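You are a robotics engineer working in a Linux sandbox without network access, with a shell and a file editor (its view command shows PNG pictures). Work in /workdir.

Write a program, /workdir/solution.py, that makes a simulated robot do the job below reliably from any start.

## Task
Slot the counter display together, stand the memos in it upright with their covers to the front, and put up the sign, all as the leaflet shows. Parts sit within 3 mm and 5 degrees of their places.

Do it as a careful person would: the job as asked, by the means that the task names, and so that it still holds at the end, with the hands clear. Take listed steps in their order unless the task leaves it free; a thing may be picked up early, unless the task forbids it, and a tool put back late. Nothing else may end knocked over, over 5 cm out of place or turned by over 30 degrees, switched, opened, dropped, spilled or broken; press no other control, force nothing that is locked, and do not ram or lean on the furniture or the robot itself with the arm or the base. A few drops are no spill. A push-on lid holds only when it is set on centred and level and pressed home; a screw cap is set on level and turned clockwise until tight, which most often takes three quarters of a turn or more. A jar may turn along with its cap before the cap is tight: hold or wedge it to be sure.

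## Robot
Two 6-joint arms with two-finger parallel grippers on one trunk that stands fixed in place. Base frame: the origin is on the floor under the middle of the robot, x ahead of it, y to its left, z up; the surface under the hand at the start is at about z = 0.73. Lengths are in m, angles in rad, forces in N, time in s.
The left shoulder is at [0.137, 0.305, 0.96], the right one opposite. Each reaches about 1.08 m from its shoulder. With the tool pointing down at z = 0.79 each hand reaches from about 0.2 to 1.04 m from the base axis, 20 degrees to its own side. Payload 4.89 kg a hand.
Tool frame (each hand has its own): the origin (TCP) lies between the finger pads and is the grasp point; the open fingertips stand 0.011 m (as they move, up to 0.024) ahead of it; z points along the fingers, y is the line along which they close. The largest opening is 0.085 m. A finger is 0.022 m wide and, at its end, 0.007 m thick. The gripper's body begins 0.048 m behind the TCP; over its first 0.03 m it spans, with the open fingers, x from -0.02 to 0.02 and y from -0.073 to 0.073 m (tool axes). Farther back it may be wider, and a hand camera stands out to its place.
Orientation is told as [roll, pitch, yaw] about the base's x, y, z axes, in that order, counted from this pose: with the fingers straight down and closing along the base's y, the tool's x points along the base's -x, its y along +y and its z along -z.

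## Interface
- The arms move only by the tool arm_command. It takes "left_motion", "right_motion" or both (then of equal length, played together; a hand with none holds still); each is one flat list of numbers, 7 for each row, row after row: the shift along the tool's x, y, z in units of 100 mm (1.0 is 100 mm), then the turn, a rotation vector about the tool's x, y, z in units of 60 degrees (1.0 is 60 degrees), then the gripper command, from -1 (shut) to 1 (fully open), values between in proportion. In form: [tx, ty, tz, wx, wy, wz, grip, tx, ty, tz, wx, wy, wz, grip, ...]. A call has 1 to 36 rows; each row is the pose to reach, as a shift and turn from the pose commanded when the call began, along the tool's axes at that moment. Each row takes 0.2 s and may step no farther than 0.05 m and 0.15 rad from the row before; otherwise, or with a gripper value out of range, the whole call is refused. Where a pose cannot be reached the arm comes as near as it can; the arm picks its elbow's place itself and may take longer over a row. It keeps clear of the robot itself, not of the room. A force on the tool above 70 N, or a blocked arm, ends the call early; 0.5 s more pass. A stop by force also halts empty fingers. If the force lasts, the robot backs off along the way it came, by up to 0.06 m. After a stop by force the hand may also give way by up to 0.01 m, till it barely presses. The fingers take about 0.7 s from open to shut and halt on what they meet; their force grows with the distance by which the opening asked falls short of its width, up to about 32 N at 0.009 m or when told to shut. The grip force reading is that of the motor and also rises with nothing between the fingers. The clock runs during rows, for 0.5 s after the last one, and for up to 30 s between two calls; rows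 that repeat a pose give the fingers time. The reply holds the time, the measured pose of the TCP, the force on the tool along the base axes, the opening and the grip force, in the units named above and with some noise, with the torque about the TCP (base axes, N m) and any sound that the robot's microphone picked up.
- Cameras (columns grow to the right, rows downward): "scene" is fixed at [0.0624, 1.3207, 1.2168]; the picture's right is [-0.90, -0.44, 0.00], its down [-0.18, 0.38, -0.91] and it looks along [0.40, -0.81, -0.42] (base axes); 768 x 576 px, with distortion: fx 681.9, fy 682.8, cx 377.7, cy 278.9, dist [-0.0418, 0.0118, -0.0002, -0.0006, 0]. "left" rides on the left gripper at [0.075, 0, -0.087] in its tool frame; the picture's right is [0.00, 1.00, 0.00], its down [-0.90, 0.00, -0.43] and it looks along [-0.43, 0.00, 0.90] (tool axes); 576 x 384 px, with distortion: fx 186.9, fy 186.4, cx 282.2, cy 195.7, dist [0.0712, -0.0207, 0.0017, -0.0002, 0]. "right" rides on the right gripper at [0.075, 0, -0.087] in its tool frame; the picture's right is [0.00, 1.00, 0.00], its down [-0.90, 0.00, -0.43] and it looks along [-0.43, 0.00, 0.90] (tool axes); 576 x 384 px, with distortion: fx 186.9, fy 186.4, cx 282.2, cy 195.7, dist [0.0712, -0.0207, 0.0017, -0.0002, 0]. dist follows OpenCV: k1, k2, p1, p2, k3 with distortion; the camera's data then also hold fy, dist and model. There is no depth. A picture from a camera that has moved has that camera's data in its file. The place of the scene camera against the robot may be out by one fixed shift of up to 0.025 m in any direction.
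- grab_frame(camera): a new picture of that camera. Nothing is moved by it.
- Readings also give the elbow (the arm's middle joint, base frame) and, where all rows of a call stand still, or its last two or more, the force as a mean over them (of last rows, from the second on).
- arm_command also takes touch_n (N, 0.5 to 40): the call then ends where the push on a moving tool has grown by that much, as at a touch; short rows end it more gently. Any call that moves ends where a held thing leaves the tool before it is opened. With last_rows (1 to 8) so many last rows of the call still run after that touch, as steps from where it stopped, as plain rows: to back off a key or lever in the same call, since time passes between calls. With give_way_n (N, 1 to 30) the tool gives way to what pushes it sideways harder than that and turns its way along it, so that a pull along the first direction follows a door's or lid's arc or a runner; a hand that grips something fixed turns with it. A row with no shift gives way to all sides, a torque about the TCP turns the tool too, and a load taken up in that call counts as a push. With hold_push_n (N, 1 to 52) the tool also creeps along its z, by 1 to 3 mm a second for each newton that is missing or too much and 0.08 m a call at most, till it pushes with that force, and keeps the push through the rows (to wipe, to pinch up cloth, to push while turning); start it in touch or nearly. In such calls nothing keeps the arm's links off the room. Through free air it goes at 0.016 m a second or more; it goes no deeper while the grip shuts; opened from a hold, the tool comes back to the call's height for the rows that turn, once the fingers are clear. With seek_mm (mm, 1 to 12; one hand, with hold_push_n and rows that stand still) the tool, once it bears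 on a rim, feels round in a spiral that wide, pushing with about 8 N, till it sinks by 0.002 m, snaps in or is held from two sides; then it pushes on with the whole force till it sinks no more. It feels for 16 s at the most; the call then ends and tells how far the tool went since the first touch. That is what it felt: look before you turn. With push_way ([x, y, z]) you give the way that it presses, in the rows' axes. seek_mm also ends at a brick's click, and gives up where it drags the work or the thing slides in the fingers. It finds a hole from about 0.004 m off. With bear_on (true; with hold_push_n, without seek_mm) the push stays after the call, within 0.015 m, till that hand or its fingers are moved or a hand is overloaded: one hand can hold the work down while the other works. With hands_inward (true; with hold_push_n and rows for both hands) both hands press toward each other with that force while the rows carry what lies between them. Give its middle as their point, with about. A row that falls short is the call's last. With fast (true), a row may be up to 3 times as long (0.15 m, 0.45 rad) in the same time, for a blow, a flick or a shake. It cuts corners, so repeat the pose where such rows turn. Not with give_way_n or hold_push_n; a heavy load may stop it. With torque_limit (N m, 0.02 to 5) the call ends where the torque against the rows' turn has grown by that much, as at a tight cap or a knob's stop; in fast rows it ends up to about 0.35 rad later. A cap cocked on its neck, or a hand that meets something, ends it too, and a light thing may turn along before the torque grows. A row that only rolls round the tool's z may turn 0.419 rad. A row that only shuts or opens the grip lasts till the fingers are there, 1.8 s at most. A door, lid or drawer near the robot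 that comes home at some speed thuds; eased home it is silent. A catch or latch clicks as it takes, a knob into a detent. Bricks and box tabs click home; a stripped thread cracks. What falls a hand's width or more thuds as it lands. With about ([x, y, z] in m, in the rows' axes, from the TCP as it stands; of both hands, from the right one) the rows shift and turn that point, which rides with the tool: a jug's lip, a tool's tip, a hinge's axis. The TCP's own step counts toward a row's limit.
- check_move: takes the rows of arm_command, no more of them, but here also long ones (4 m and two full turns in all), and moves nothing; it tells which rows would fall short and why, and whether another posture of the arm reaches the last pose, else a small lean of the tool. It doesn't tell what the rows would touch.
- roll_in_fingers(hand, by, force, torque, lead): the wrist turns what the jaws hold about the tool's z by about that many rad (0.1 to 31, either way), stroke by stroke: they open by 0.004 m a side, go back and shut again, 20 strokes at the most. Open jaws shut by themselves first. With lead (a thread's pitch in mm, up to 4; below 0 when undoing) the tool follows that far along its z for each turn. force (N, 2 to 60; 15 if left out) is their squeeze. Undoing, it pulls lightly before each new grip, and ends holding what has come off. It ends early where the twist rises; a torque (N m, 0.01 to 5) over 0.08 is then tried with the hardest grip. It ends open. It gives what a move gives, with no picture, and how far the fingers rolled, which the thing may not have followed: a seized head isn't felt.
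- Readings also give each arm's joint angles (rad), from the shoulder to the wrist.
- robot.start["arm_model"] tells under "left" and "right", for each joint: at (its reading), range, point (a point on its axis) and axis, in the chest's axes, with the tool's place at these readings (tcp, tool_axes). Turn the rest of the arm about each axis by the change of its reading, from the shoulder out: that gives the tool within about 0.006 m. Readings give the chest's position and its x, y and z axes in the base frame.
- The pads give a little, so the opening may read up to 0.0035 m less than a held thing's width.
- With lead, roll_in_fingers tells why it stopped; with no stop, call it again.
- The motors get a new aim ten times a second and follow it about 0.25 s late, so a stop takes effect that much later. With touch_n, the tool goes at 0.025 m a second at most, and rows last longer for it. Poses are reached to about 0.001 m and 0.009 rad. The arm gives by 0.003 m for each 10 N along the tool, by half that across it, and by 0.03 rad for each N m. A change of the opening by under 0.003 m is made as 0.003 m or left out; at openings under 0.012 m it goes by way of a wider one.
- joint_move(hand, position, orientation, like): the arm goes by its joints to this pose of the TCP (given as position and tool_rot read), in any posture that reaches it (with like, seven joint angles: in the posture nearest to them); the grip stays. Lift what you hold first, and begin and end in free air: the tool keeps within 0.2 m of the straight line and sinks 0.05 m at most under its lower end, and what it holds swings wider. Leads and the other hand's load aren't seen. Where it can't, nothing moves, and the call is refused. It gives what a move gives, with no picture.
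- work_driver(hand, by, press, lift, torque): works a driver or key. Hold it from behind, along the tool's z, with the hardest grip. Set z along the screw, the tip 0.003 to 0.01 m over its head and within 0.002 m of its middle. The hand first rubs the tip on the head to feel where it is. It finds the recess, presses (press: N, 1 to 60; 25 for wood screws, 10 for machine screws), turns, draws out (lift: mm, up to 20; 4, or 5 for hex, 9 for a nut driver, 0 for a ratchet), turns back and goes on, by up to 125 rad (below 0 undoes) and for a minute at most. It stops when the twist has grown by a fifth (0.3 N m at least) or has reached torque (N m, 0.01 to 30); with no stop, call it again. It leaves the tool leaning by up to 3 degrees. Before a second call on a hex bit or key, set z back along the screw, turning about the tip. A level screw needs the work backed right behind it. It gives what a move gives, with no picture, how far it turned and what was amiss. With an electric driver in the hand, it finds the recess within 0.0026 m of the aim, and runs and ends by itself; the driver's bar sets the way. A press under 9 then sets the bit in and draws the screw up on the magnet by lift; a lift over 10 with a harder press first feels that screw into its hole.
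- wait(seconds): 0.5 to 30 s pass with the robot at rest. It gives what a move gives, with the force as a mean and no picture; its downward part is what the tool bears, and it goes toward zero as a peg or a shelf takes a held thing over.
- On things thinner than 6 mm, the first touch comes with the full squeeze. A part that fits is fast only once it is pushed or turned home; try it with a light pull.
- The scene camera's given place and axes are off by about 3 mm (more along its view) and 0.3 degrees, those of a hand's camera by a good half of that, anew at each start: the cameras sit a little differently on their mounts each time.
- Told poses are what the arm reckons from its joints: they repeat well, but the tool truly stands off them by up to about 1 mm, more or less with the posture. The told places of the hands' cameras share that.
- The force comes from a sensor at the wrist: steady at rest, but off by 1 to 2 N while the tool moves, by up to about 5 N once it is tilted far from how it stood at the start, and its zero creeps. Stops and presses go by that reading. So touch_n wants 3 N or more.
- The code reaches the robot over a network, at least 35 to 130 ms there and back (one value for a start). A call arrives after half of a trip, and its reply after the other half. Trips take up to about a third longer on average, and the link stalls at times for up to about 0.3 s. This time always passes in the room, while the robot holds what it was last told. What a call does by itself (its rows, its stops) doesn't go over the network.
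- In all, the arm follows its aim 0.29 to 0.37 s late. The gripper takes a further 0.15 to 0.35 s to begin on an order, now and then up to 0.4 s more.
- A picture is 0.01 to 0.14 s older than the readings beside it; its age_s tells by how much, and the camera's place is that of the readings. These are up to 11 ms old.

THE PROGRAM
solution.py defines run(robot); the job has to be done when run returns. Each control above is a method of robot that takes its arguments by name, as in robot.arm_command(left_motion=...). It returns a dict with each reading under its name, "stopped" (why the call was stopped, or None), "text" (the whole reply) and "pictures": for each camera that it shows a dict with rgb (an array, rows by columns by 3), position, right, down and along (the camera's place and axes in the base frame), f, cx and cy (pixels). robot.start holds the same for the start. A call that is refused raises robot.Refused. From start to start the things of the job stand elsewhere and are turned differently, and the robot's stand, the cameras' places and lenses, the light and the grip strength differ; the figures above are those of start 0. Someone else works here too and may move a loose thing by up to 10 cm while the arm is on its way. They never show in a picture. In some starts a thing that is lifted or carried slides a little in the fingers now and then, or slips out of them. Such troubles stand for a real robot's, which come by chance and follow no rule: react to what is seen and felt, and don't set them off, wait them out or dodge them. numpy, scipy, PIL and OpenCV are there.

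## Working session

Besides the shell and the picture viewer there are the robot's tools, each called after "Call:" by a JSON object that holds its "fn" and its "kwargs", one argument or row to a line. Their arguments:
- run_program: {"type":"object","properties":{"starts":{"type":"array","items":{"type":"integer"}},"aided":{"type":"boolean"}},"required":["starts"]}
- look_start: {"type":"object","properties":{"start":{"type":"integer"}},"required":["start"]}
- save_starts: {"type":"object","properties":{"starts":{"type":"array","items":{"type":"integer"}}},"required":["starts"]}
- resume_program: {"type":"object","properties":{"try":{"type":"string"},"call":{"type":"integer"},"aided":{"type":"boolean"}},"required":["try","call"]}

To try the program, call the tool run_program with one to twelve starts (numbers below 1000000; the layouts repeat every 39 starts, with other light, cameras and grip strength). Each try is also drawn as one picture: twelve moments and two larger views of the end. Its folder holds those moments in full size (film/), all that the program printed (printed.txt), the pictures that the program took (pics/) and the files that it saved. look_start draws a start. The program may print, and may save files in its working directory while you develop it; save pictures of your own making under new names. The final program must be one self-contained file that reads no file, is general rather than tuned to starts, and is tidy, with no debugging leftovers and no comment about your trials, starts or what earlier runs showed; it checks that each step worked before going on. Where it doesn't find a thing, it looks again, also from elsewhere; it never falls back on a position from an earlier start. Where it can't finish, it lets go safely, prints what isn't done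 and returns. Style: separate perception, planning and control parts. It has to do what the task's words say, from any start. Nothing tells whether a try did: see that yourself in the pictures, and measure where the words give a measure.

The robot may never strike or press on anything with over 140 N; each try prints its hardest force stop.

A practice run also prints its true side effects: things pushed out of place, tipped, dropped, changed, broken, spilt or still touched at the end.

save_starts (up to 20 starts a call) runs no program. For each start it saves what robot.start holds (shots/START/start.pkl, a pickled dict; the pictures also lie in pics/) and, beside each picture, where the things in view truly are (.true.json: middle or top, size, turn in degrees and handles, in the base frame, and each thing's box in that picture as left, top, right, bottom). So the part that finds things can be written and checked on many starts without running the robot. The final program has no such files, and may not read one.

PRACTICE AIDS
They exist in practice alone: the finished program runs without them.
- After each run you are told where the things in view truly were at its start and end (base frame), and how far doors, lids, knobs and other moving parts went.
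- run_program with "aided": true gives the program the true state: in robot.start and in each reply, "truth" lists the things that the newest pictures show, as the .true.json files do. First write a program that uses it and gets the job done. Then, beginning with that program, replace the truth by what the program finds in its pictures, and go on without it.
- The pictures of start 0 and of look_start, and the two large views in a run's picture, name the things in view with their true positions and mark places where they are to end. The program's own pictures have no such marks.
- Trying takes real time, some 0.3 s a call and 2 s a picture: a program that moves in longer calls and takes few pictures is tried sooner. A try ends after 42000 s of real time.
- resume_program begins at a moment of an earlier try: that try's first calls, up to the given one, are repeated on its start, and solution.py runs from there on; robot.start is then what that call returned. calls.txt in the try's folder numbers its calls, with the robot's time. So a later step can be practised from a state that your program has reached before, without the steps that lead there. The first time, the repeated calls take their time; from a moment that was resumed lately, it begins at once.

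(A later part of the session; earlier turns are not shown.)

```bash
cd /workdir && wc -l src/*.py && cat build.sh && cat src/a_geometry.py src/b_kit.py
```

```text
   265 src/a_geometry.py
   251 src/b_kit.py
   239 src/c_vision.py
   109 src/d_survey.py
   262 src/e_scene.py
   555 src/f_planning.py
   160 src/g_control.py
   670 src/h_job.py
    85 src/kin.py
  2596 total
#!/bin/sh
# dev build (with notes and log); "final" strips the note lines and the harness
cd /workdir
if [ "$1" = final ]; then cat src/[a-z]_*.py | grep -v '^ *note(' > solution.py; else cat src/[a-z]_*.py state.py harness.py > solution.py; fi
python3 -m py_compile solution.py && wc -l solution.py
"""Slot the counter display together, stand the memos in it and put up the sign.

The file has five parts: geometry, the kit, perception, planning and control.
Lengths are in metres, except in the kit's drawings, which are in millimetres.
"""
import itertools
from collections import Counter, namedtuple
from functools import cached_property, lru_cache

import cv2
import numpy as np
from scipy.spatial.transform import Rotation

# ======================================================================================
# Geometry
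# ======================================================================================

MM = 0.001
DEG = np.pi / 180
UP = np.array([0.0, 0.0, 1.0])
FINGERS_DOWN = np.diag([-1.0, 1.0, -1.0])
inv = np.linalg.inv
norm = np.linalg.norm


def unit(v):
    v = np.asarray(v, float)
    return v / np.maximum(norm(v, axis=-1, keepdims=True), 1e-12)


def wrap(angle):
    return (angle + np.pi) % (2 * np.pi) - np.pi


def pose(place=(0, 0, 0), turn=(0, 0, 0)):
    """A 4 x 4 pose from a place and a rotation vector or matrix."""
    turn = np.asarray(turn, float)
    T = np.eye(4)
    T[:3, :3] = turn if turn.ndim == 2 else Rotation.from_rotvec(turn).as_matrix()
    T[:3, 3] = place
    return T


def standing(x, y, z, yaw=0.0):
    return pose((x, y, z), (0, 0, yaw))


def twist(T):
    """The shift and the rotation vector of a pose, as six numbers."""
    return np.r_[T[:3, 3], Rotation.from_matrix(T[:3, :3]).as_rotvec()]


def untwist(six):
    return pose(six[:3], six[3:])


def spread(x=0.0, y=0.0, z=0.0, roll=0.0, pitch=0.0, yaw=0.0):
    """How far a pose may be off, along and about its own axes, in millimetres and degrees."""
    return np.array([x * MM, y * MM, z * MM, roll * DEG, pitch * DEG, yaw * DEG])


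def shifted(T, by):
    return pose(by) @ T


def carry(T, points):
    return np.asarray(points) @ T[:3, :3].T + T[:3, 3]


def heading(T):
    return np.arctan2(T[1, 0], T[0, 0])


def line(start, end, step, turn_step=0.14):
    """Poses along the straight way from start (left out) to end."""
    shift = end[:3, 3] - start[:3, 3]
    turn = twist(inv(start) @ end)[3:]
    count = int(max(1, np.ceil(norm(shift) / step - 1e-6), np.ceil(norm(turn) / turn_step)))
    return [shifted(start @ pose(turn=turn * k / count), shift * k / count) for k in range(1, count + 1)]


class Boxes:
    """A set of oriented boxes: what hides things from a camera and what a hand must avoid."""

    def __init__(self, frames=(), halves=()):
        self.frames = np.array(frames, float).reshape(-1, 4, 4)
        self.halves = np.array(halves, float).reshape(-1, 3)

    @staticmethod
    def drawn(*spans):
        """Boxes given as (x0, x1, y0, y1, z0, z1) in millimetres."""
        spans = np.array(spans, float).reshape(-1, 3, 2) * MM
        return Boxes([pose(s.mean(1)) for s in spans], abs(spans[..., 1] - spans[..., 0]) / 2)

    @staticmethod
    def bars(starts, ends, across, halves):
        """Boxes that run from point to point, with the given half widths."""
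        along = unit(ends - starts)
        side = unit(np.cross(along, across))
        frames = np.zeros(along.shape[:-1] + (4, 4))
        frames[..., :3, :] = np.stack([np.cross(side, along), side, along, (starts + ends) / 2], -1)
        frames[..., 3, 3] = 1
        length = norm(ends - starts, axis=-1)[..., None] / 2
        return Boxes(frames, np.concatenate([np.broadcast_to(halves, length.shape[:-1] + (2,)), length], -1))

    @staticmethod
    def join(sets):
        sets = [Boxes()] + list(sets)
        return Boxes(np.concatenate([s.frames for s in sets]), np.concatenate([s.halves for s in sets]))

    def at(self, T):
        """These boxes at a pose, or at each of several poses."""
        frames = np.asarray(T).reshape(-1, 1, 4, 4) @ self.frames
        return Boxes(frames, np.tile(self.halves, (len(frames), 1)))

    def grown(self, by):
        return Boxes(self.frames, np.maximum(self.halves + by, 1e-5))

    def corners(self):
        signs = np.array(list(itertools.product((-1, 1), repeat=3)))
        local = signs * self.halves[:, None]
        return (local @ self.frames[:, :3, :3].transpose(0, 2, 1) + self.frames[:, None, :3, 3]).reshape(-1, 3)

    def gaps(self, other, enough=0.05):
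        """Each box's least distance to other boxes (below zero where they overlap), up to enough."""
        span, other_span = ((abs(b.frames[:, :3, :3]) @ b.halves[..., None])[..., 0] for b in (self, other))
        near = np.ones((len(span), len(other_span)), bool)
        for k in range(3):
            near &= abs(other.frames[:, k, 3] - self.frames[:, k, 3, None]) < span[:, k, None] + other_span[:, k] + enough
        least, pairs = np.full(len(span), float(enough)), np.argwhere(near)
        for first in range(0, len(pairs), 20000):
            i, j = pairs[first:first + 20000].T
            np.minimum.at(least, i, self._apart(self.frames[i], self.halves[i], other.frames[j], other.halves[j]))
        return least

    @staticmethod
    def _apart(frames, halves, other_frames, other_halves):
        """For pairs of boxes, the widest gap along any of the axes that may separate them."""
        a, b = frames[:, :3, :3].transpose(0, 2, 1), other_frames[:, :3, :3].transpose(0, 2, 1)
        crossed = np.cross(a[:, :, None], b[:, None]).reshape(-1, 9, 3)
        crossed = np.where(norm(crossed, axis=-1, keepdims=True) > 1e-3, unit(crossed), a[:, :1])
        axes = np.concatenate([a, b, crossed], 1)
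        reach = (abs(axes @ frames[:, :3, :3]) @ halves[..., None]
                 + abs(axes @ other_frames[:, :3, :3]) @ other_halves[..., None])
        return (abs(axes @ (other_frames[:, :3, 3:] - frames[:, :3, 3:])) - reach).max(1)[:, 0]

    def gap(self, other, enough=0.05):
        return self.gaps(other, enough).min(initial=enough)

    def gaps_at(self, poses, other, enough=0.05):
        """The gap to other boxes with these boxes at each of several poses."""
        return self.at(poses).gaps(other, enough).reshape(-1, len(self.frames)).min(1, initial=enough)

    def hide(self, eye, points):
        """Which points are hidden from the eye by one of the boxes."""
        hidden = np.zeros(len(points), bool)
        rays = points - eye
        length = norm(rays, axis=1)
        for T, half in zip(self.frames, self.halves):
            middle = T[:3, 3] - eye
            ahead = rays @ middle / length
            near = np.nonzero((middle @ middle - ahead ** 2 < half @ half) & ~hidden)[0]
            if len(near):
                origin, way = -middle @ T[:3, :3], rays[near] @ T[:3, :3] + 1e-12
                a, b = (-half - origin) / way, (half - origin) / way
                enter, leave = np.minimum(a, b).max(1), np.maximum(a, b).min(1)
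                hidden[near] = (enter < leave) & (enter < 1) & (leave > 0)
        return hidden


def resting(boxes, T, floor):
    """A pose of some boxes, raised or lowered until their lowest corner is at the floor's height."""
    return shifted(T, (floor - boxes.at(T).corners()[:, 2].min()) * UP)


class Arm:
    """Closed-form kinematics of one arm, in the posture that it has at the start."""

    JOINTS = [0, 1, 3, 4, 5, 6]
    LINK_HALVES = np.array([0.062, 0.06, 0.045, 0.045, 0.045, 0.042])

    def __init__(self, model, chest):
        point = np.array(model["point"])[self.JOINTS] + chest
        axis = unit(np.array(model["axis"])[self.JOINTS])
        tool = pose(np.array(model["tcp"]) + chest, np.array(model["tool_axes"]).T)
        side, along = axis[1], tool[:3, 2]
        self.limits = np.array(model["range"])[self.JOINTS]
        self.foot = point[0]
        self.hand = (tool[:3, 3] - point[4]) @ along
        wrist = tool[:3, 3] - self.hand * along
        self.upper, self.fore, self.link = (
            norm(np.cross(v, side)) for v in (point[2] - point[1], point[3] - point[2], wrist - point[3]))
        self.offset = (wrist - self.foot) @ side
        ways = [UP, side, side, side, np.cross(along, side), along]
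        self.signs = np.sign([a @ w for a, w in zip(axis, ways)])
        self.zero = np.array(model["at"])[self.JOINTS] - self.signs * self._angles(tool)

    def _angles(self, T):
        along = T[..., :3, 2]
        wrist = T[..., :3, 3] - self.hand * along - self.foot
        with np.errstate(invalid="ignore"):
            swing = (np.arctan2(wrist[..., 1], wrist[..., 0])
                     - np.arcsin(self.offset / norm(wrist[..., :2], axis=-1)))
            ahead = np.stack([np.cos(swing), np.sin(swing), 0 * swing], -1)
            side = np.cross(UP, ahead)
            link = unit(np.cross(along, side))
            end = wrist - self.link * link
            r, h = (end * ahead).sum(-1), end[..., 2]
            stretch = (r * r + h * h - self.upper ** 2 - self.fore ** 2) / (2 * self.upper * self.fore)
            elbow = np.arccos(np.where(stretch < 1.01, np.minimum(stretch, 1), np.nan))
        shoulder = np.arctan2(r, h) - np.arctan2(self.fore * np.sin(elbow), self.upper + self.fore * np.cos(elbow))
        pitch = np.arctan2((link * ahead).sum(-1), link[..., 2]) - shoulder - elbow
        lean = np.arctan2((along * side).sum(-1), (along * np.cross(side, link)).sum(-1))
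        x = T[..., :3, 0]
        roll = np.arctan2(-(x * np.cross(along, link)).sum(-1), -(x * link).sum(-1))
        return np.stack([swing, shoulder, elbow, pitch, lean, roll], -1)

    def joints(self, T):
        """The joint angles for tool poses; not a number where out of reach."""
        middle = self.limits.mean(1)
        return middle + wrap(self.zero + self.signs * self._angles(np.asarray(T)) - middle)

    def lean(self, q):
        """How far the tool leans out of the arm's plane. The wrist is singular at a right angle."""
        return q[..., 4] - self.zero[4]

    def room(self, q, post):
        """How far the upper arm and the elbow stay from an upright post."""
        swing, shoulder = np.moveaxis((q - self.zero) * self.signs, -1, 0)[:2]
        (x, y), cos, sin = post - self.foot[:2], np.cos(swing), np.sin(swing)
        spans = (x * cos + y * sin, self.upper * np.sin(shoulder)), (y * cos - x * sin, self.offset)
        return np.hypot(*(at - np.clip(at, np.minimum(end, 0), np.maximum(end, 0)) for at, end in spans))

    def _chain(self, q):
        swing, shoulder, elbow, pitch, lean, roll = np.moveaxis((q - self.zero) * self.signs, -1, 0)[..., None]
        ahead = np.concatenate([np.cos(swing), np.sin(swing), 0 * swing], -1)
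        side = np.cross(UP, ahead)
        upper, fore, link = (np.sin(a) * ahead + np.cos(a) * UP
                             for a in (shoulder, shoulder + elbow, shoulder + elbow + pitch))
        along = np.cos(lean) * np.cross(side, link) + np.sin(lean) * side
        x = -np.cos(roll) * link - np.sin(roll) * np.cross(along, link)
        bend = self.foot + self.upper * upper
        end = bend + self.fore * fore
        across = self.offset * side
        wrist = end + across + self.link * link
        return (self.foot + across, bend + across, bend, end, end + across, wrist), x, along

    def tool(self, q):
        """The tool poses for joint angles."""
        chain, x, along = self._chain(q)
        T = np.zeros(q.shape[:-1] + (4, 4))
        T[..., :3, :] = np.stack([x, np.cross(along, x), along, chain[-1] + self.hand * along], -1)
        T[..., 3, 3] = 1
        return T

    def links(self, q):
        """The arm's links as boxes, for one posture or several."""
        chain, _, along = self._chain(q)
        points = np.stack(chain + (chain[-1] + 0.1 * along,), -2)
        starts, ends = points[..., :-1, :], points[..., 1:, :]
        beyond = unit(ends - starts) * self.LINK_HALVES[:, None]
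        return Boxes.bars(starts - beyond, ends + beyond * [[1], [1], [1], [1], [1], [0]],
                          np.array([0.01, 0.02, 1.0]), np.c_[self.LINK_HALVES, self.LINK_HALVES])


# ======================================================================================
# The kit: shapes of its parts, and their places as the leaflet shows them.
# A part's frame: x along its face, y through it from front to back, z up from its foot.
# ======================================================================================

TABLE_Z = 0.73
X, Y, Z = np.eye(3)


class Shape:
    """Solid boxes, sampled edges (each with the normals of its two faces) and coloured marks."""

    def __init__(self, name, *spans):
        self.name = name
        self.boxes = Boxes.drawn(*spans)
        self.edges = np.zeros((0, 4, 3))
        self.marks = []

    @property
    def middle(self):
        return (self.edges[:, 0].min(0) + self.edges[:, 0].max(0)) / 2

    def edge(self, a, b, face, other_face, spacing=4.0):
        a, b = np.array(a, float), np.array(b, float)
        count = int(round(norm(b - a) / spacing))
        rows = [[(a + (b - a) * (k + 0.5) / count) * MM, unit(b - a), face, other_face] for k in range(count)]
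        self.edges = np.concatenate([self.edges, np.reshape(rows, (-1, 4, 3))])
        return self

    def prism(self, outline, low, high, axis=1, spacing=4.0):
        """The edges of an anticlockwise outline that is drawn out along one axis."""
        def point(uv, w):
            return np.insert(np.array(uv, float), axis, w)

        ends = list(zip(outline, outline[1:] + outline[:1]))
        rims = [unit(point((b[1] - a[1], a[0] - b[0]), 0)) for a, b in ends]
        for k, (a, b) in enumerate(ends):
            for w, sign in ((low, -1), (high, 1)):
                self.edge(point(a, w), point(b, w), rims[k], point((0, 0), sign), spacing)
            if rims[k] @ rims[k - 1] < 0.8:
                self.edge(point(a, low), point(a, high), rims[k], rims[k - 1], spacing)
        return self

    def block(self, x0, x1, y0, y1, z0, z1, spacing=4.0):
        return self.prism([(x0, z0), (x1, z0), (x1, z1), (x0, z1)], y0, y1, spacing=spacing)

    def mark(self, look, xs, ys, z, weight=1.0):
        """Points with this look from wherever they are seen (or seldom, with a weight below 0).

        A look is a colour, or "edge": one along x, or with a weight below 0 one along y.
        """
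        self.marks.append((look, np.array(list(itertools.product(xs, ys, [z])), float) * MM, weight))
        return self


SLOTS_X = (-132, -44, 44, 132)
RAILS_YZ = ((-28.5, 12), (-9.5, 42), (9.5, 72), (28.5, 72))
POCKETS_X = (-88, 0, 88)
POCKETS_YZ = ((-19, 12), (0, 42), (19, 72))
SIGN_XYZ = (154, 0, 16)
TOP_STEP_Y = 25.8
COLUMNS = ("orange", "teal", "purple")


def base_shape():
    end, side, low, high, slot, wall, hole = 164, 44.3, -11.7, 7.3, 2.3, 36.8, 4.3
    shape = Shape("base", (-end, end, -side, side, 0, 12), (-end, end, low, side, 0, 42),
                  (-end, end, high, side, 0, 72))
    shape.prism([(-side, 0), (side, 0), (side, 72), (high, 72), (high, 42), (low, 42), (low, 12), (-side, 12)],
                -end, end, axis=0, spacing=6)
    stairs = [(-wall, 12), (low, 12), (low, 42), (high, 42), (high, 72), (wall, 72)]
    for x in SLOTS_X:
        for (a, b), face in zip(zip(stairs, stairs[1:]), itertools.cycle((Z, -Y))):
            for sign in (-1, 1):
                shape.edge((x + sign * slot, *a), (x + sign * slot, *b), face, face, 2.5)
        for y, z in (stairs[0], stairs[-1]):
            shape.edge((x - 1, y, z), (x + 1, y, z), Z, Z, 1)
    x, y = SIGN_XYZ[:2]
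    for sign in (-1, 1):
        shape.edge((x + sign * hole, y - 3, 42), (x + sign * hole, y + 3, 42), Z, Z, 1.5)
        shape.edge((x - 3, y + sign * hole, 42), (x + 3, y + sign * hole, 42), Z, Z, 1.5)
    along = range(-156, 157, 24)
    shape.mark("walnut", along, (14, 37), 72).mark("walnut", along, (-37, 0, 37), 12)
    shape.mark("walnut", along, (52,), 72, -0.4).mark("walnut", along, (-52,), 12, -0.4)
    shape.mark("walnut", (-172, 172), (14, 37), 72, -0.3).mark("walnut", (-172, 172), (-37, -14), 12, -0.3)
    return shape.mark("edge", along, (side,), 72, 0.6).mark("edge", along, (-side,), 12, 0.4)


def upright_shape():
    shape = Shape("upright", (-36.5, -26, -2, 2, 0, 28), (-36.5, -31, -2, 2, 0, 46), (-26, -7, -2, 2, 0, 58),
                  (-20, -12, -2, 2, 0, 70), (-7, 36.5, -2, 2, 0, 88), (2, 36.5, -2, 2, 0, 106))
    shape.mark("birch", (-20, 0, 15, 30), (0,), 40).mark("birch", (5, 20, 32), (0,), 84)
    shape.mark("birch", (-46, 46), (0,), 40, -0.5).mark("edge", (8, 20, 32), (0,), 106, 0.6)
    return shape.prism([
        (-35.5, 0), (35.5, 0), (36.5, 1), (36.5, 104.3), (35, 106), (32.3, 106), (30.8, 104.3), (30.8, 88),
        (26.2, 88), (26.2, 104.3), (24.7, 106), (13.3, 106), (11.8, 104.3), (11.8, 88), (7.2, 88), (7.2, 103),
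        (5.5, 105.7), (-6, 80), (-7.2, 74), (-7.2, 58), (-11.8, 58), (-11.8, 73), (-13.5, 75.7), (-25, 50),
        (-26.2, 44), (-26.2, 28), (-30.8, 28), (-30.8, 44.3), (-32.3, 46), (-35, 46), (-36.5, 44.3), (-36.5, 1),
    ], -2, 2, spacing=3)


def rail_shape(name, colour):
    outline = [(-144, 40), (-144, 1.5), (-142.5, 0)]
    for x in SLOTS_X:
        outline += [(x - 3.8, 0), (x - 2.3, 1.5), (x - 2.3, 20), (x + 2.3, 20), (x + 2.3, 1.5), (x + 3.8, 0)]
    shape = Shape(name, (-144, 144, -2, 2, 0, 40))
    shape.prism(outline + [(142.5, 0), (144, 1.5), (144, 40)], -2, 2, spacing=4.5)
    for sign in (-1, 1):
        shape.edge((sign * 144, -1, 40), (sign * 144, 1, 40), Z, sign * X, 0.7)
    along = range(-135, 136, 30)
    shape.mark("edge", along, (0,), 40).mark(colour, along, (0,), 24, 3.0 if colour == "crimson" else 0.3)
    return shape.mark("crimson", (-155, 155), (0,), 24, -0.5)


def memo_shape():
    shape = Shape("memo", (-40.5, 40.5, -4, 4, 0, 127))
    shape.block(-35.5, 40.5, -4, 4, 0, 127)
    shape.mark("cover", (-25, 0, 30), (0,), 84).mark("cover", (-50, 50), (0,), 106, -0.4)
    shape.mark("edge", (-30, -10, 10, 33), (0,), 127).mark("plain", (-25, 0, 30), (0,), 127, 0.4)
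    return shape.edge((40.5, -2.5, 127), (40.5, 2.5, 127), Z, X, 1)


def sign_shape():
    shape = Shape("sign", (-4, 4, -4, 4, 0, 122), (4, 54, -1, 1, 84, 120))
    shape.block(-4, 4, -4, 4, 0, 122, 3)
    return shape.block(4, 54, -1, 1, 84, 120, 3).mark("yellow", (15, 30, 45), (0,), 104)


def leaflet_shape():
    """An A3 sheet that leans back by 30 degrees on its stand."""
    slope, face = np.array([0, 0.5, 0.866]), np.array([0, -0.866, 0.5])
    shape = Shape("leaflet", (-210, 210, 10, 190, 0, 6))
    sheet = Boxes.bars(np.zeros((1, 3)), 300 * MM * slope[None], X, np.array([210, 2]) * MM).at(pose(-3 * MM * face))
    shape.boxes = Boxes.join([shape.boxes, sheet])
    corners = [-210 * X, 210 * X, 210 * X + 297 * slope, -210 * X + 297 * slope]
    for a, b in zip(corners, corners[1:] + corners[:1]):
        shape.edge(a, b, face, face, 8)
    panels = (-165, -135, -65, -35, 35, 65, 135, 165)
    for xs, up, weight in ((panels, 218, 1), (panels, 135, 1), ((-130, -100, -75, 20, 90, 160), 48, 1),
                           ((-200, -185, -25, -5, 200), 48, -0.7), ((-203, -100, 0, 97, 203), 135, -0.7)):
        shape.mark("dark", xs, (up * slope[1],), up * slope[2], weight)
    return shape.mark("edge", range(-200, 201, 40), (297 * slope[1],), 297 * slope[2])


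def rack_shape(name, slots, width, *spans):
    """A wooden rack with slots of this width across its first block."""
    shape = Shape(name, *spans)
    for span in spans:
        x0, x1, y0, y1, _, top = span
        shape.block(*span, spacing=6).mark("wood", (x0 + 8, 0, x1 - 8), (y0 + 8, y1 - 8), top, 0.5)
    x0, x1, _, _, _, top = spans[0]
    for y, side in itertools.product(slots, (-0.5, 0.5)):
        shape.edge((x0, y + side * width, top), (x1, y + side * width, top), Z, Z, 8)
    return shape


BASE, UPRIGHT, MEMO, SIGN, LEAFLET = base_shape(), upright_shape(), memo_shape(), sign_shape(), leaflet_shape()
NAME_RAIL, RAIL = rail_shape("name rail", "crimson"), rail_shape("rail", "plain")
UPRIGHT_SLOTS, RAIL_SLOTS = (60, 20, -20, -60), (-54, -18, 18, 54)
LONG_SLOTS, SHORT_SLOTS = (-84, -42, 0, 42, 84), (-63, -21, 21, 63)
UPRIGHT_RACK = rack_shape("upright rack", UPRIGHT_SLOTS, 4.6, (-31.6, 31.6, -76.4, 76.4, 0, 22),
                          (-20, 20, -112, -76.4, 0, 30.2))
RAIL_RACK = rack_shape("rail rack", RAIL_SLOTS, 4.8, (-109.2, 109.2, -70, 70, 0, 18.8))
LONG_RACK = rack_shape("long memo rack", LONG_SLOTS, 9, (-29.8, 29.8, -102.4, 102.4, 0, 30))
SHORT_RACK = rack_shape("short memo rack", SHORT_SLOTS, 9, (-29.8, 29.8, -81.4, 81.4, 0, 30))

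TITLES = {MEMO: (range(-20, 21, 2), range(106, 127), 5), NAME_RAIL: (range(-36, 37, 3), range(18, 40), 8)}
# For parts that lie about: a colour with its weight and where it shows (xs, zs), and the pale print on the
# front (-1) and the back (1) as (side, x0, x1, z0, z1, paleness).
COATS = {UPRIGHT: ("birch", 0.3, (-20, 0, 25), (10, 32, 54)), SIGN: ("yellow", 0.3, (15, 30, 45), (92, 112)),
         NAME_RAIL: ("crimson", 0.5, range(-135, 136, 30), (10, 30)), RAIL: ("plain", 0.1, range(-135, 136, 30), (20,)),
         MEMO: ("cover", 0.5, (-25, 0, 30), (10, 45, 80, 115))}
PRINTS = {MEMO: ((-1, -26, 28, 112, 119, 0.3), (-1, 11, 33, 9, 16, 0.5), (1, -11, 15, 9, 19, 0.5)),
          NAME_RAIL: ((-1, -34, 34, 25, 33, 0.5),)}
RACK_PLAY = {UPRIGHT: spread(0.8, 0.4, 0.1, 1.2, 0.1, 0.3), SIGN: spread(0.7, 0.7, 0.3, 2.5, 2.5, 4),
             NAME_RAIL: spread(1, 0.4, 0.1, 2, 0.03, 0.2), RAIL: spread(1, 0.4, 0.1, 2, 0.03, 0.2),
             MEMO: spread(1, 0.6, 0.1, 1.2, 0.1, 0.5)}
RACK_SEATS = {
    UPRIGHT_RACK: [(UPRIGHT, standing(0, y * MM, 6 * MM)) for y in UPRIGHT_SLOTS]
    + [(SIGN, standing(0, -96.5 * MM, 8.5 * MM, -90 * DEG))],
    RAIL_RACK: [(NAME_RAIL if y < -50 else RAIL, standing(0, y * MM, 6 * MM)) for y in RAIL_SLOTS],
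    LONG_RACK: [(MEMO, standing(0, y * MM, 6 * MM)) for y in LONG_SLOTS],
    SHORT_RACK: [(MEMO, standing(0, y * MM, 6 * MM)) for y in SHORT_SLOTS],
}


WIDEST = 0.085
CAMERA_PLACE = np.array([0.075, 0, -0.087])


def finger_tip(opening):
    """How far the fingertips stand ahead of the TCP, in millimetres."""
    return 24 - 57 + np.sqrt(57 ** 2 - (opening / MM / 2 - 6.2) ** 2)


def gripper_boxes(opening, with_camera=True):
    """The gripper in the tool frame."""
    w, tip = opening / MM / 2, finger_tip(opening)
    spans = [(-20, 20, -25, 25, -75, -48), (-30, 30, -43, 43, -95, -68), (-39, 39, -39, 39, -145, -88),
             (-57, -28, -18, 18, -120, -78)]
    if with_camera:
        spans += [(30, 101, -16, 16, -132, -96), (78, 96, -16, 16, -96, -82)]
    starts, ends, halves = [], [], []
    for s in (-1, 1):
        spans += [(-11, 11, s * w, s * (w + 6.5), tip - 37.5, tip),
                  (-7.5, 7.5, s * w, s * (w + 13.3), tip - 45, tip - 6)]
        inner, outer = (0, s * (w + 7), tip - 44), (0, s * (w + 24), tip - 50)
        starts += [inner, outer, inner]
        ends += [(0, s * 13, -77), (0, s * (58 + w / 4), -72 - w / 2.5), outer]
        halves += [(19.5, 7), (14, 7.5), (8, 6)]
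    starts, ends = np.array(starts) * MM, np.array(ends) * MM
    beyond = unit(ends - starts) * 6 * MM
    return Boxes.join([Boxes.drawn(*spans), Boxes.bars(starts - beyond, ends + beyond, X, np.array(halves) * MM)])


def gripper_outline():
    """Edges of the wide open gripper that its own camera sees against the room: pads, inner links and body."""
    shape = Shape("gripper")
    ends = (((10.3, 43.6, 7.4), (10.3, 49, 8)), ((10.3, 49.5, 6.6), (10.3, 49.5, 1.6)),
            ((-10.8, 42.6, 3.5), (-10.8, 42.6, -24.5)), ((-4.7, 41.9, 8.6), (8.3, 41.9, 8.6)),
            ((18.9, 29, -50.4), (18.9, 20.4, -60.4)), ((10.6, 9, -49.4), (10.6, 14, -49.4)))
    for (a, b), side in itertools.product(ends, (-1, 1)):
        shape.edge(np.multiply(a, (1, side, 1)), np.multiply(b, (1, side, 1)), X, -Z, 1)
    return shape


class Body:
    """A thing in the room: its shape, its pose on whatever carries it, and its play about its seat there."""

    def __init__(self, shape, local, parent=None, play=None):
        self.shape, self.local, self.parent = shape, local, parent
        self.seat, self.play = local, play
        self.colour = self.origin = None

    @property
    def pose(self):
        return self.local if self.parent is None else self.parent.pose @ self.local

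    @property
    def boxes(self):
        return self.shape.boxes.at(self.pose)

    def lineage(self):
        return [self] + (self.parent.lineage() if self.parent else [])

    def hand_to(self, parent, play, seat=None):
        """Change what carries this body, leaving it where it is."""
        self.local = self.pose if parent is None else inv(parent.pose) @ self.pose
        self.parent, self.play, self.seat = parent, play, self.local if seat is None else seat
```

```bash
cd /workdir && cat src/c_vision.py
```

```text
# ======================================================================================
# Perception
# ======================================================================================

class Mount:
    """The correction to a camera's told pose (local), which lies within its play round a first guess (seat).

    A firm one belongs to the hand that does the work: things are measured against it.
    """

    def __init__(self, play, seat=np.eye(4), firm=False):
        self.local = self.seat = seat
        self.play, self.firm = play, firm


class View:
    """One picture with its camera, and the robot's own parts as they stood when it was taken."""

    def __init__(self, picture, mount, robot_boxes):
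        axes = np.array([picture["right"], picture["down"], picture["along"]], float).T
        self.told = pose(picture["position"], Rotation.from_matrix(axes).as_matrix())
        self.focal = np.array([picture["f"], picture.get("fy", picture["f"])], float)
        self.centre = np.array([picture["cx"], picture["cy"]]) - 0.5
        self.dist = np.array(picture.get("dist", np.zeros(5)), float)
        self.mount, self.robot_boxes = mount, robot_boxes
        self.rgb = np.asarray(picture["rgb"], np.uint8)
        self.size = np.array(self.rgb.shape[1::-1])
        self.corner = 1.05 * norm(self.size / 2 / self.focal)
        mix = np.array([[0.3, 0.5, 0.2], [1.0, -1.0, 0.0], [0.4, 0.4, -0.8]], np.float32)
        self.tones = cv2.transform(np.log(self.rgb.astype(np.float32) + 25), mix)
        self.tones[..., 1:] = cv2.GaussianBlur(self.tones[..., 1:], (0, 0), 0.6)

    @property
    def pose(self):
        return self.told @ self.mount.local

    @cached_property
    def hues(self):
        """Lightness, red over green and yellow over blue, as logarithms, with the bright parts as white."""
        logs = np.log(self.rgb.astype(np.float32) + 8)
        light = logs.mean(2)
        white = (light >= np.percentile(light, 60)) & (self.rgb.max(2) < 250)
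        cast = np.median((logs - light[..., None])[white], 0) if white.any() else 0
        mix = np.array([[1 / 3, 1 / 3, 1 / 3], [1, -1, 0], [0.5, 0.5, -1]], np.float32)
        return cv2.transform(logs - np.float32(cast + np.percentile(light, 85)), mix)

    def project(self, points):
        """The pixels of points; far outside the picture for those that are out of view."""
        T = self.pose
        q = (points - T[:3, 3]) @ T[:3, :3]
        depth = np.maximum(q[..., 2], 1e-4)
        x, y = q[..., 0] / depth, q[..., 1] / depth
        r = x * x + y * y
        k1, k2, p1, p2, k3 = self.dist
        scale = 1 + r * (k1 + r * (k2 + r * k3))
        bent = np.stack([x * scale + 2 * p1 * x * y + p2 * (r + 2 * x * x),
                         y * scale + p1 * (r + 2 * y * y) + 2 * p2 * x * y], -1)
        return np.where(r[..., None] < self.corner ** 2, bent * self.focal + self.centre, -1000.0)

    def inside(self, pixels, margin=3):
        return ((pixels > margin) & (pixels < self.size - 1 - margin)).all(-1)

    def sees(self, points, boxes):
        """Which points are in the picture and hidden neither by the boxes nor by the robot."""
        seen = self.inside(self.project(points))
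        for hiding in (self.robot_boxes, boxes):
            seen[seen] = ~hiding.hide(self.pose[:3, 3], points[seen])
        return seen

    @staticmethod
    def sample(image, pixels):
        grid = pixels.astype(np.float32).reshape(len(pixels), -1, 2)
        values = cv2.remap(image, grid[..., 0], grid[..., 1], cv2.INTER_LINEAR, borderMode=cv2.BORDER_REPLICATE)
        return values.reshape(pixels.shape[:-1] + image.shape[2:])


class Trace:
    """The edge samples of one body that one view can see, and what the picture shows across them."""

    STEP = 0.5
    FAINT = 0.05

    def __init__(self, view, body, hiding):
        self.view, self.body = view, body
        T = body.pose
        edges = body.shape.edges
        points = carry(T, edges[:, 0])
        sight = unit(view.pose[:3, 3] - points)
        turned = edges[:, 1:] @ T[:3, :3].T
        facing = (turned[:, 1:] * sight[:, None]).sum(-1).max(1) > 0.03
        facing &= abs((turned[:, 0] * sight).sum(-1)) < 0.99
        facing[facing] = view.sees(points[facing] + 0.001 * sight[facing], hiding)
        self.edges = edges[facing]

    def look(self, reach):
        """Project the samples, and measure the contrast along each one's normal, so many pixels far."""
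        view, T = self.view, self.body.pose
        self.points = carry(T, self.edges[:, 0])
        self.pixels = view.project(self.points)
        slopes = (view.project(self.points[:, None] + 1e-4 * np.eye(3)) - self.pixels[:, None]) / 1e-4
        along = unit(np.einsum("ni,nij->nj", self.edges[:, 1] @ T[:3, :3].T, slopes))
        self.normal = along[:, ::-1] * (1, -1)
        self.gain = np.einsum("nij,nj->ni", slopes, self.normal)
        offsets = np.arange(-reach - 1.5, reach + 1.6, self.STEP)
        across = self.pixels[:, None] + offsets[:, None] * self.normal[:, None]
        tones = sum(view.sample(view.tones, across + side * along[:, None]) for side in (-0.8, 0, 0.8)) / 3
        tones = tones[:, 2:] + 2 * tones[:, 1:-1] + tones[:, :-2]
        self.contrast = norm(tones[:, 2:] - tones[:, :-2], axis=-1) / 4
        self.offsets = offsets[2:-2]

    def peaks(self):
        c = self.contrast
        top = (c[:, 1:-1] >= c[:, :-2]) & (c[:, 1:-1] > c[:, 2:])
        bend = np.maximum(2 * c[:, 1:-1] - c[:, :-2] - c[:, 2:], 1e-9)
        at = self.offsets[1:-1] + self.STEP * np.clip((c[:, 2:] - c[:, :-2]) / (2 * bend), -0.5, 0.5)
        strength = c[:, 1:-1] ** 2 / (c[:, 1:-1] ** 2 + self.FAINT ** 2)
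        return at, strength * top

    def nearest(self, width):
        """For each sample the offset of the likeliest edge in the picture, and the trust in it."""
        at, strength = self.peaks()
        trust = strength * np.exp(-0.5 * (at / width) ** 2)
        pick = np.arange(len(at)), trust.argmax(1)
        return at[pick], trust[pick]

    def rewards(self, width):
        """For each sample and each offset, how near a clear edge it lies."""
        strength = self.peaks()[1].astype(np.float32)
        table = strength.copy()
        for k in range(1, min(int(2.5 * width / self.STEP) + 1, strength.shape[1])):
            fade = np.float32(np.exp(-0.5 * (k * self.STEP / width) ** 2))
            table[:, k:] = np.maximum(table[:, k:], fade * strength[:, :-k])
            table[:, :-k] = np.maximum(table[:, :-k], fade * strength[:, k:])
        return table

    def leverage(self, frame):
        """Pixels along each normal for a shift along, and a turn about, the axes of a frame."""
        R = frame[:3, :3]
        return np.c_[self.gain @ R, np.cross(self.points - frame[:3, 3], self.gain) @ R]

    def swell(self):
        """Pixels along each normal by which a part may look thicker than it is. The fit allows for that."""
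        return 0.3 * MM * (self.gain @ self.body.pose[:3, 1]) * np.sign(self.edges[:, 0, 1])


Match = namedtuple("Match", "share count")


class Fitter:
    """Moves bodies, and corrects cameras, until the bodies' edges lie on those in the pictures."""

    def __init__(self, bodies):
        self.bodies = bodies

    def traces(self, views, bodies):
        shown = list(dict.fromkeys(list(self.bodies) + list(bodies)))
        boxes = {b: b.boxes for b in shown}
        traces = []
        for body in bodies:
            hiding = Boxes.join(boxes[b].grown(-0.0004 if b is body else 0.0002) for b in shown)
            traces += [Trace(view, body, hiding) for view in views]
        return [t for t in traces if len(t.edges)]

    def match(self, views, bodies):
        """The share of the bodies' visible edges that the pictures bear out, and their number."""
        trust = [np.zeros(0)]
        for trace in self.traces(views, bodies):
            trace.look(2)
            trust.append(trace.nearest(0.8)[1])
        trust = np.concatenate(trust)
        return Match(trust.sum() / max(len(trust), 1), len(trust))

    def search(self, views, bodies, mover, span, pivot=np.eye(4), tries=6000):
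        """Shift and turn the mover, within the span, to where the bodies' edges fit best."""
        traces = self.traces(views, bodies)
        if not traces:
            return
        free = np.nonzero(span)[0]
        levers = []
        for trace in traces:
            trace.look(1)
            frame = trace.view.pose if isinstance(mover, Mount) else mover.pose @ pivot
            levers.append(trace.leverage(frame)[:, free] * span[free] * (-1 if isinstance(mover, Mount) else 1))
        lever = np.concatenate(levers)
        pixels = np.maximum(np.percentile(abs(lever), 85, axis=0), 0.3)
        step = max(0.7, (np.prod(2 * pixels + 1) / tries) ** (1 / len(free)))
        reach = int(min(60, np.percentile(abs(lever).sum(1), 95) + 3))
        tables = []
        for trace in traces:
            trace.look(reach)
            tables.append(trace.rewards(0.75 * step))
        table = np.concatenate(tables)
        table = np.pad(table - table.mean(1, keepdims=True), ((0, 0), (1, 1)))
        grid = np.array(list(itertools.product(*(np.linspace(-1, 1, 2 * int(np.ceil(p / step)) + 1) for p in pixels))))
        rows = np.arange(0, len(table), max(1, len(table) // 1200))
        index = (grid @ lever[rows].T / Trace.STEP + table.shape[1] / 2).astype(np.int32)
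        score = table[rows, np.clip(index, 0, table.shape[1] - 1)].sum(1)
        move = np.zeros(6)
        move[free] = grid[np.argmax(score * (1 - 0.03 * (grid ** 2).sum(1)))] * span[free]
        mover.local = mover.local @ pivot @ untwist(move) @ inv(pivot)
        if step > 1.0:
            finer = np.zeros(6)
            finer[free] = span[free] * np.minimum(1, 1.6 * step / pixels)
            self.search(views, bodies, mover, finer, pivot, tries)

    def refine(self, views, bodies, movers, homes=None, widths=(1.5, 1.0, 0.7, 0.7)):
        """Least squares over the movers (bodies or mounts), each with a spread.

        The spread counts from a mover's entry in homes, or else from where it is now.
        Returns how far each mover may still be off.
        """
        homes = {m: (homes or {}).get(m, m.local) for m in movers}
        slots = {m: slice(6 * k, 6 * k + 6) for k, m in enumerate(movers)}
        prior = np.diag(1 / (np.concatenate(list(movers.values())) ** 2 + 1e-14))
        traces = self.traces(views, bodies)
        for width in widths:
            normal = prior.copy()
            pull = -prior @ np.concatenate([twist(inv(homes[m]) @ m.local) for m in movers])
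            for trace in traces:
                trace.look(3)
                offset, trust = trace.nearest(width)
                lever = np.zeros((len(offset), len(pull)))
                for mover in trace.body.lineage():
                    if mover in slots:
                        lever[:, slots[mover]] = trace.leverage(mover.pose)
                if trace.view.mount in slots:
                    lever[:, slots[trace.view.mount]] = -trace.leverage(trace.view.pose)
                weight, swell = trust / 0.6 ** 2, trace.swell()
                weighted = lever.T * weight
                weighted -= np.outer(weighted @ swell, weight * swell) / (weight @ swell ** 2 + 1)
                normal += weighted @ lever
                pull += weighted @ offset
            step = np.linalg.solve(normal, pull)
            for mover in movers:
                mover.local = mover.local @ untwist(step[slots[mover]])
        doubts = np.sqrt(np.diag(inv(normal)))
        return {m: doubts[slots[m]] for m in movers}
```

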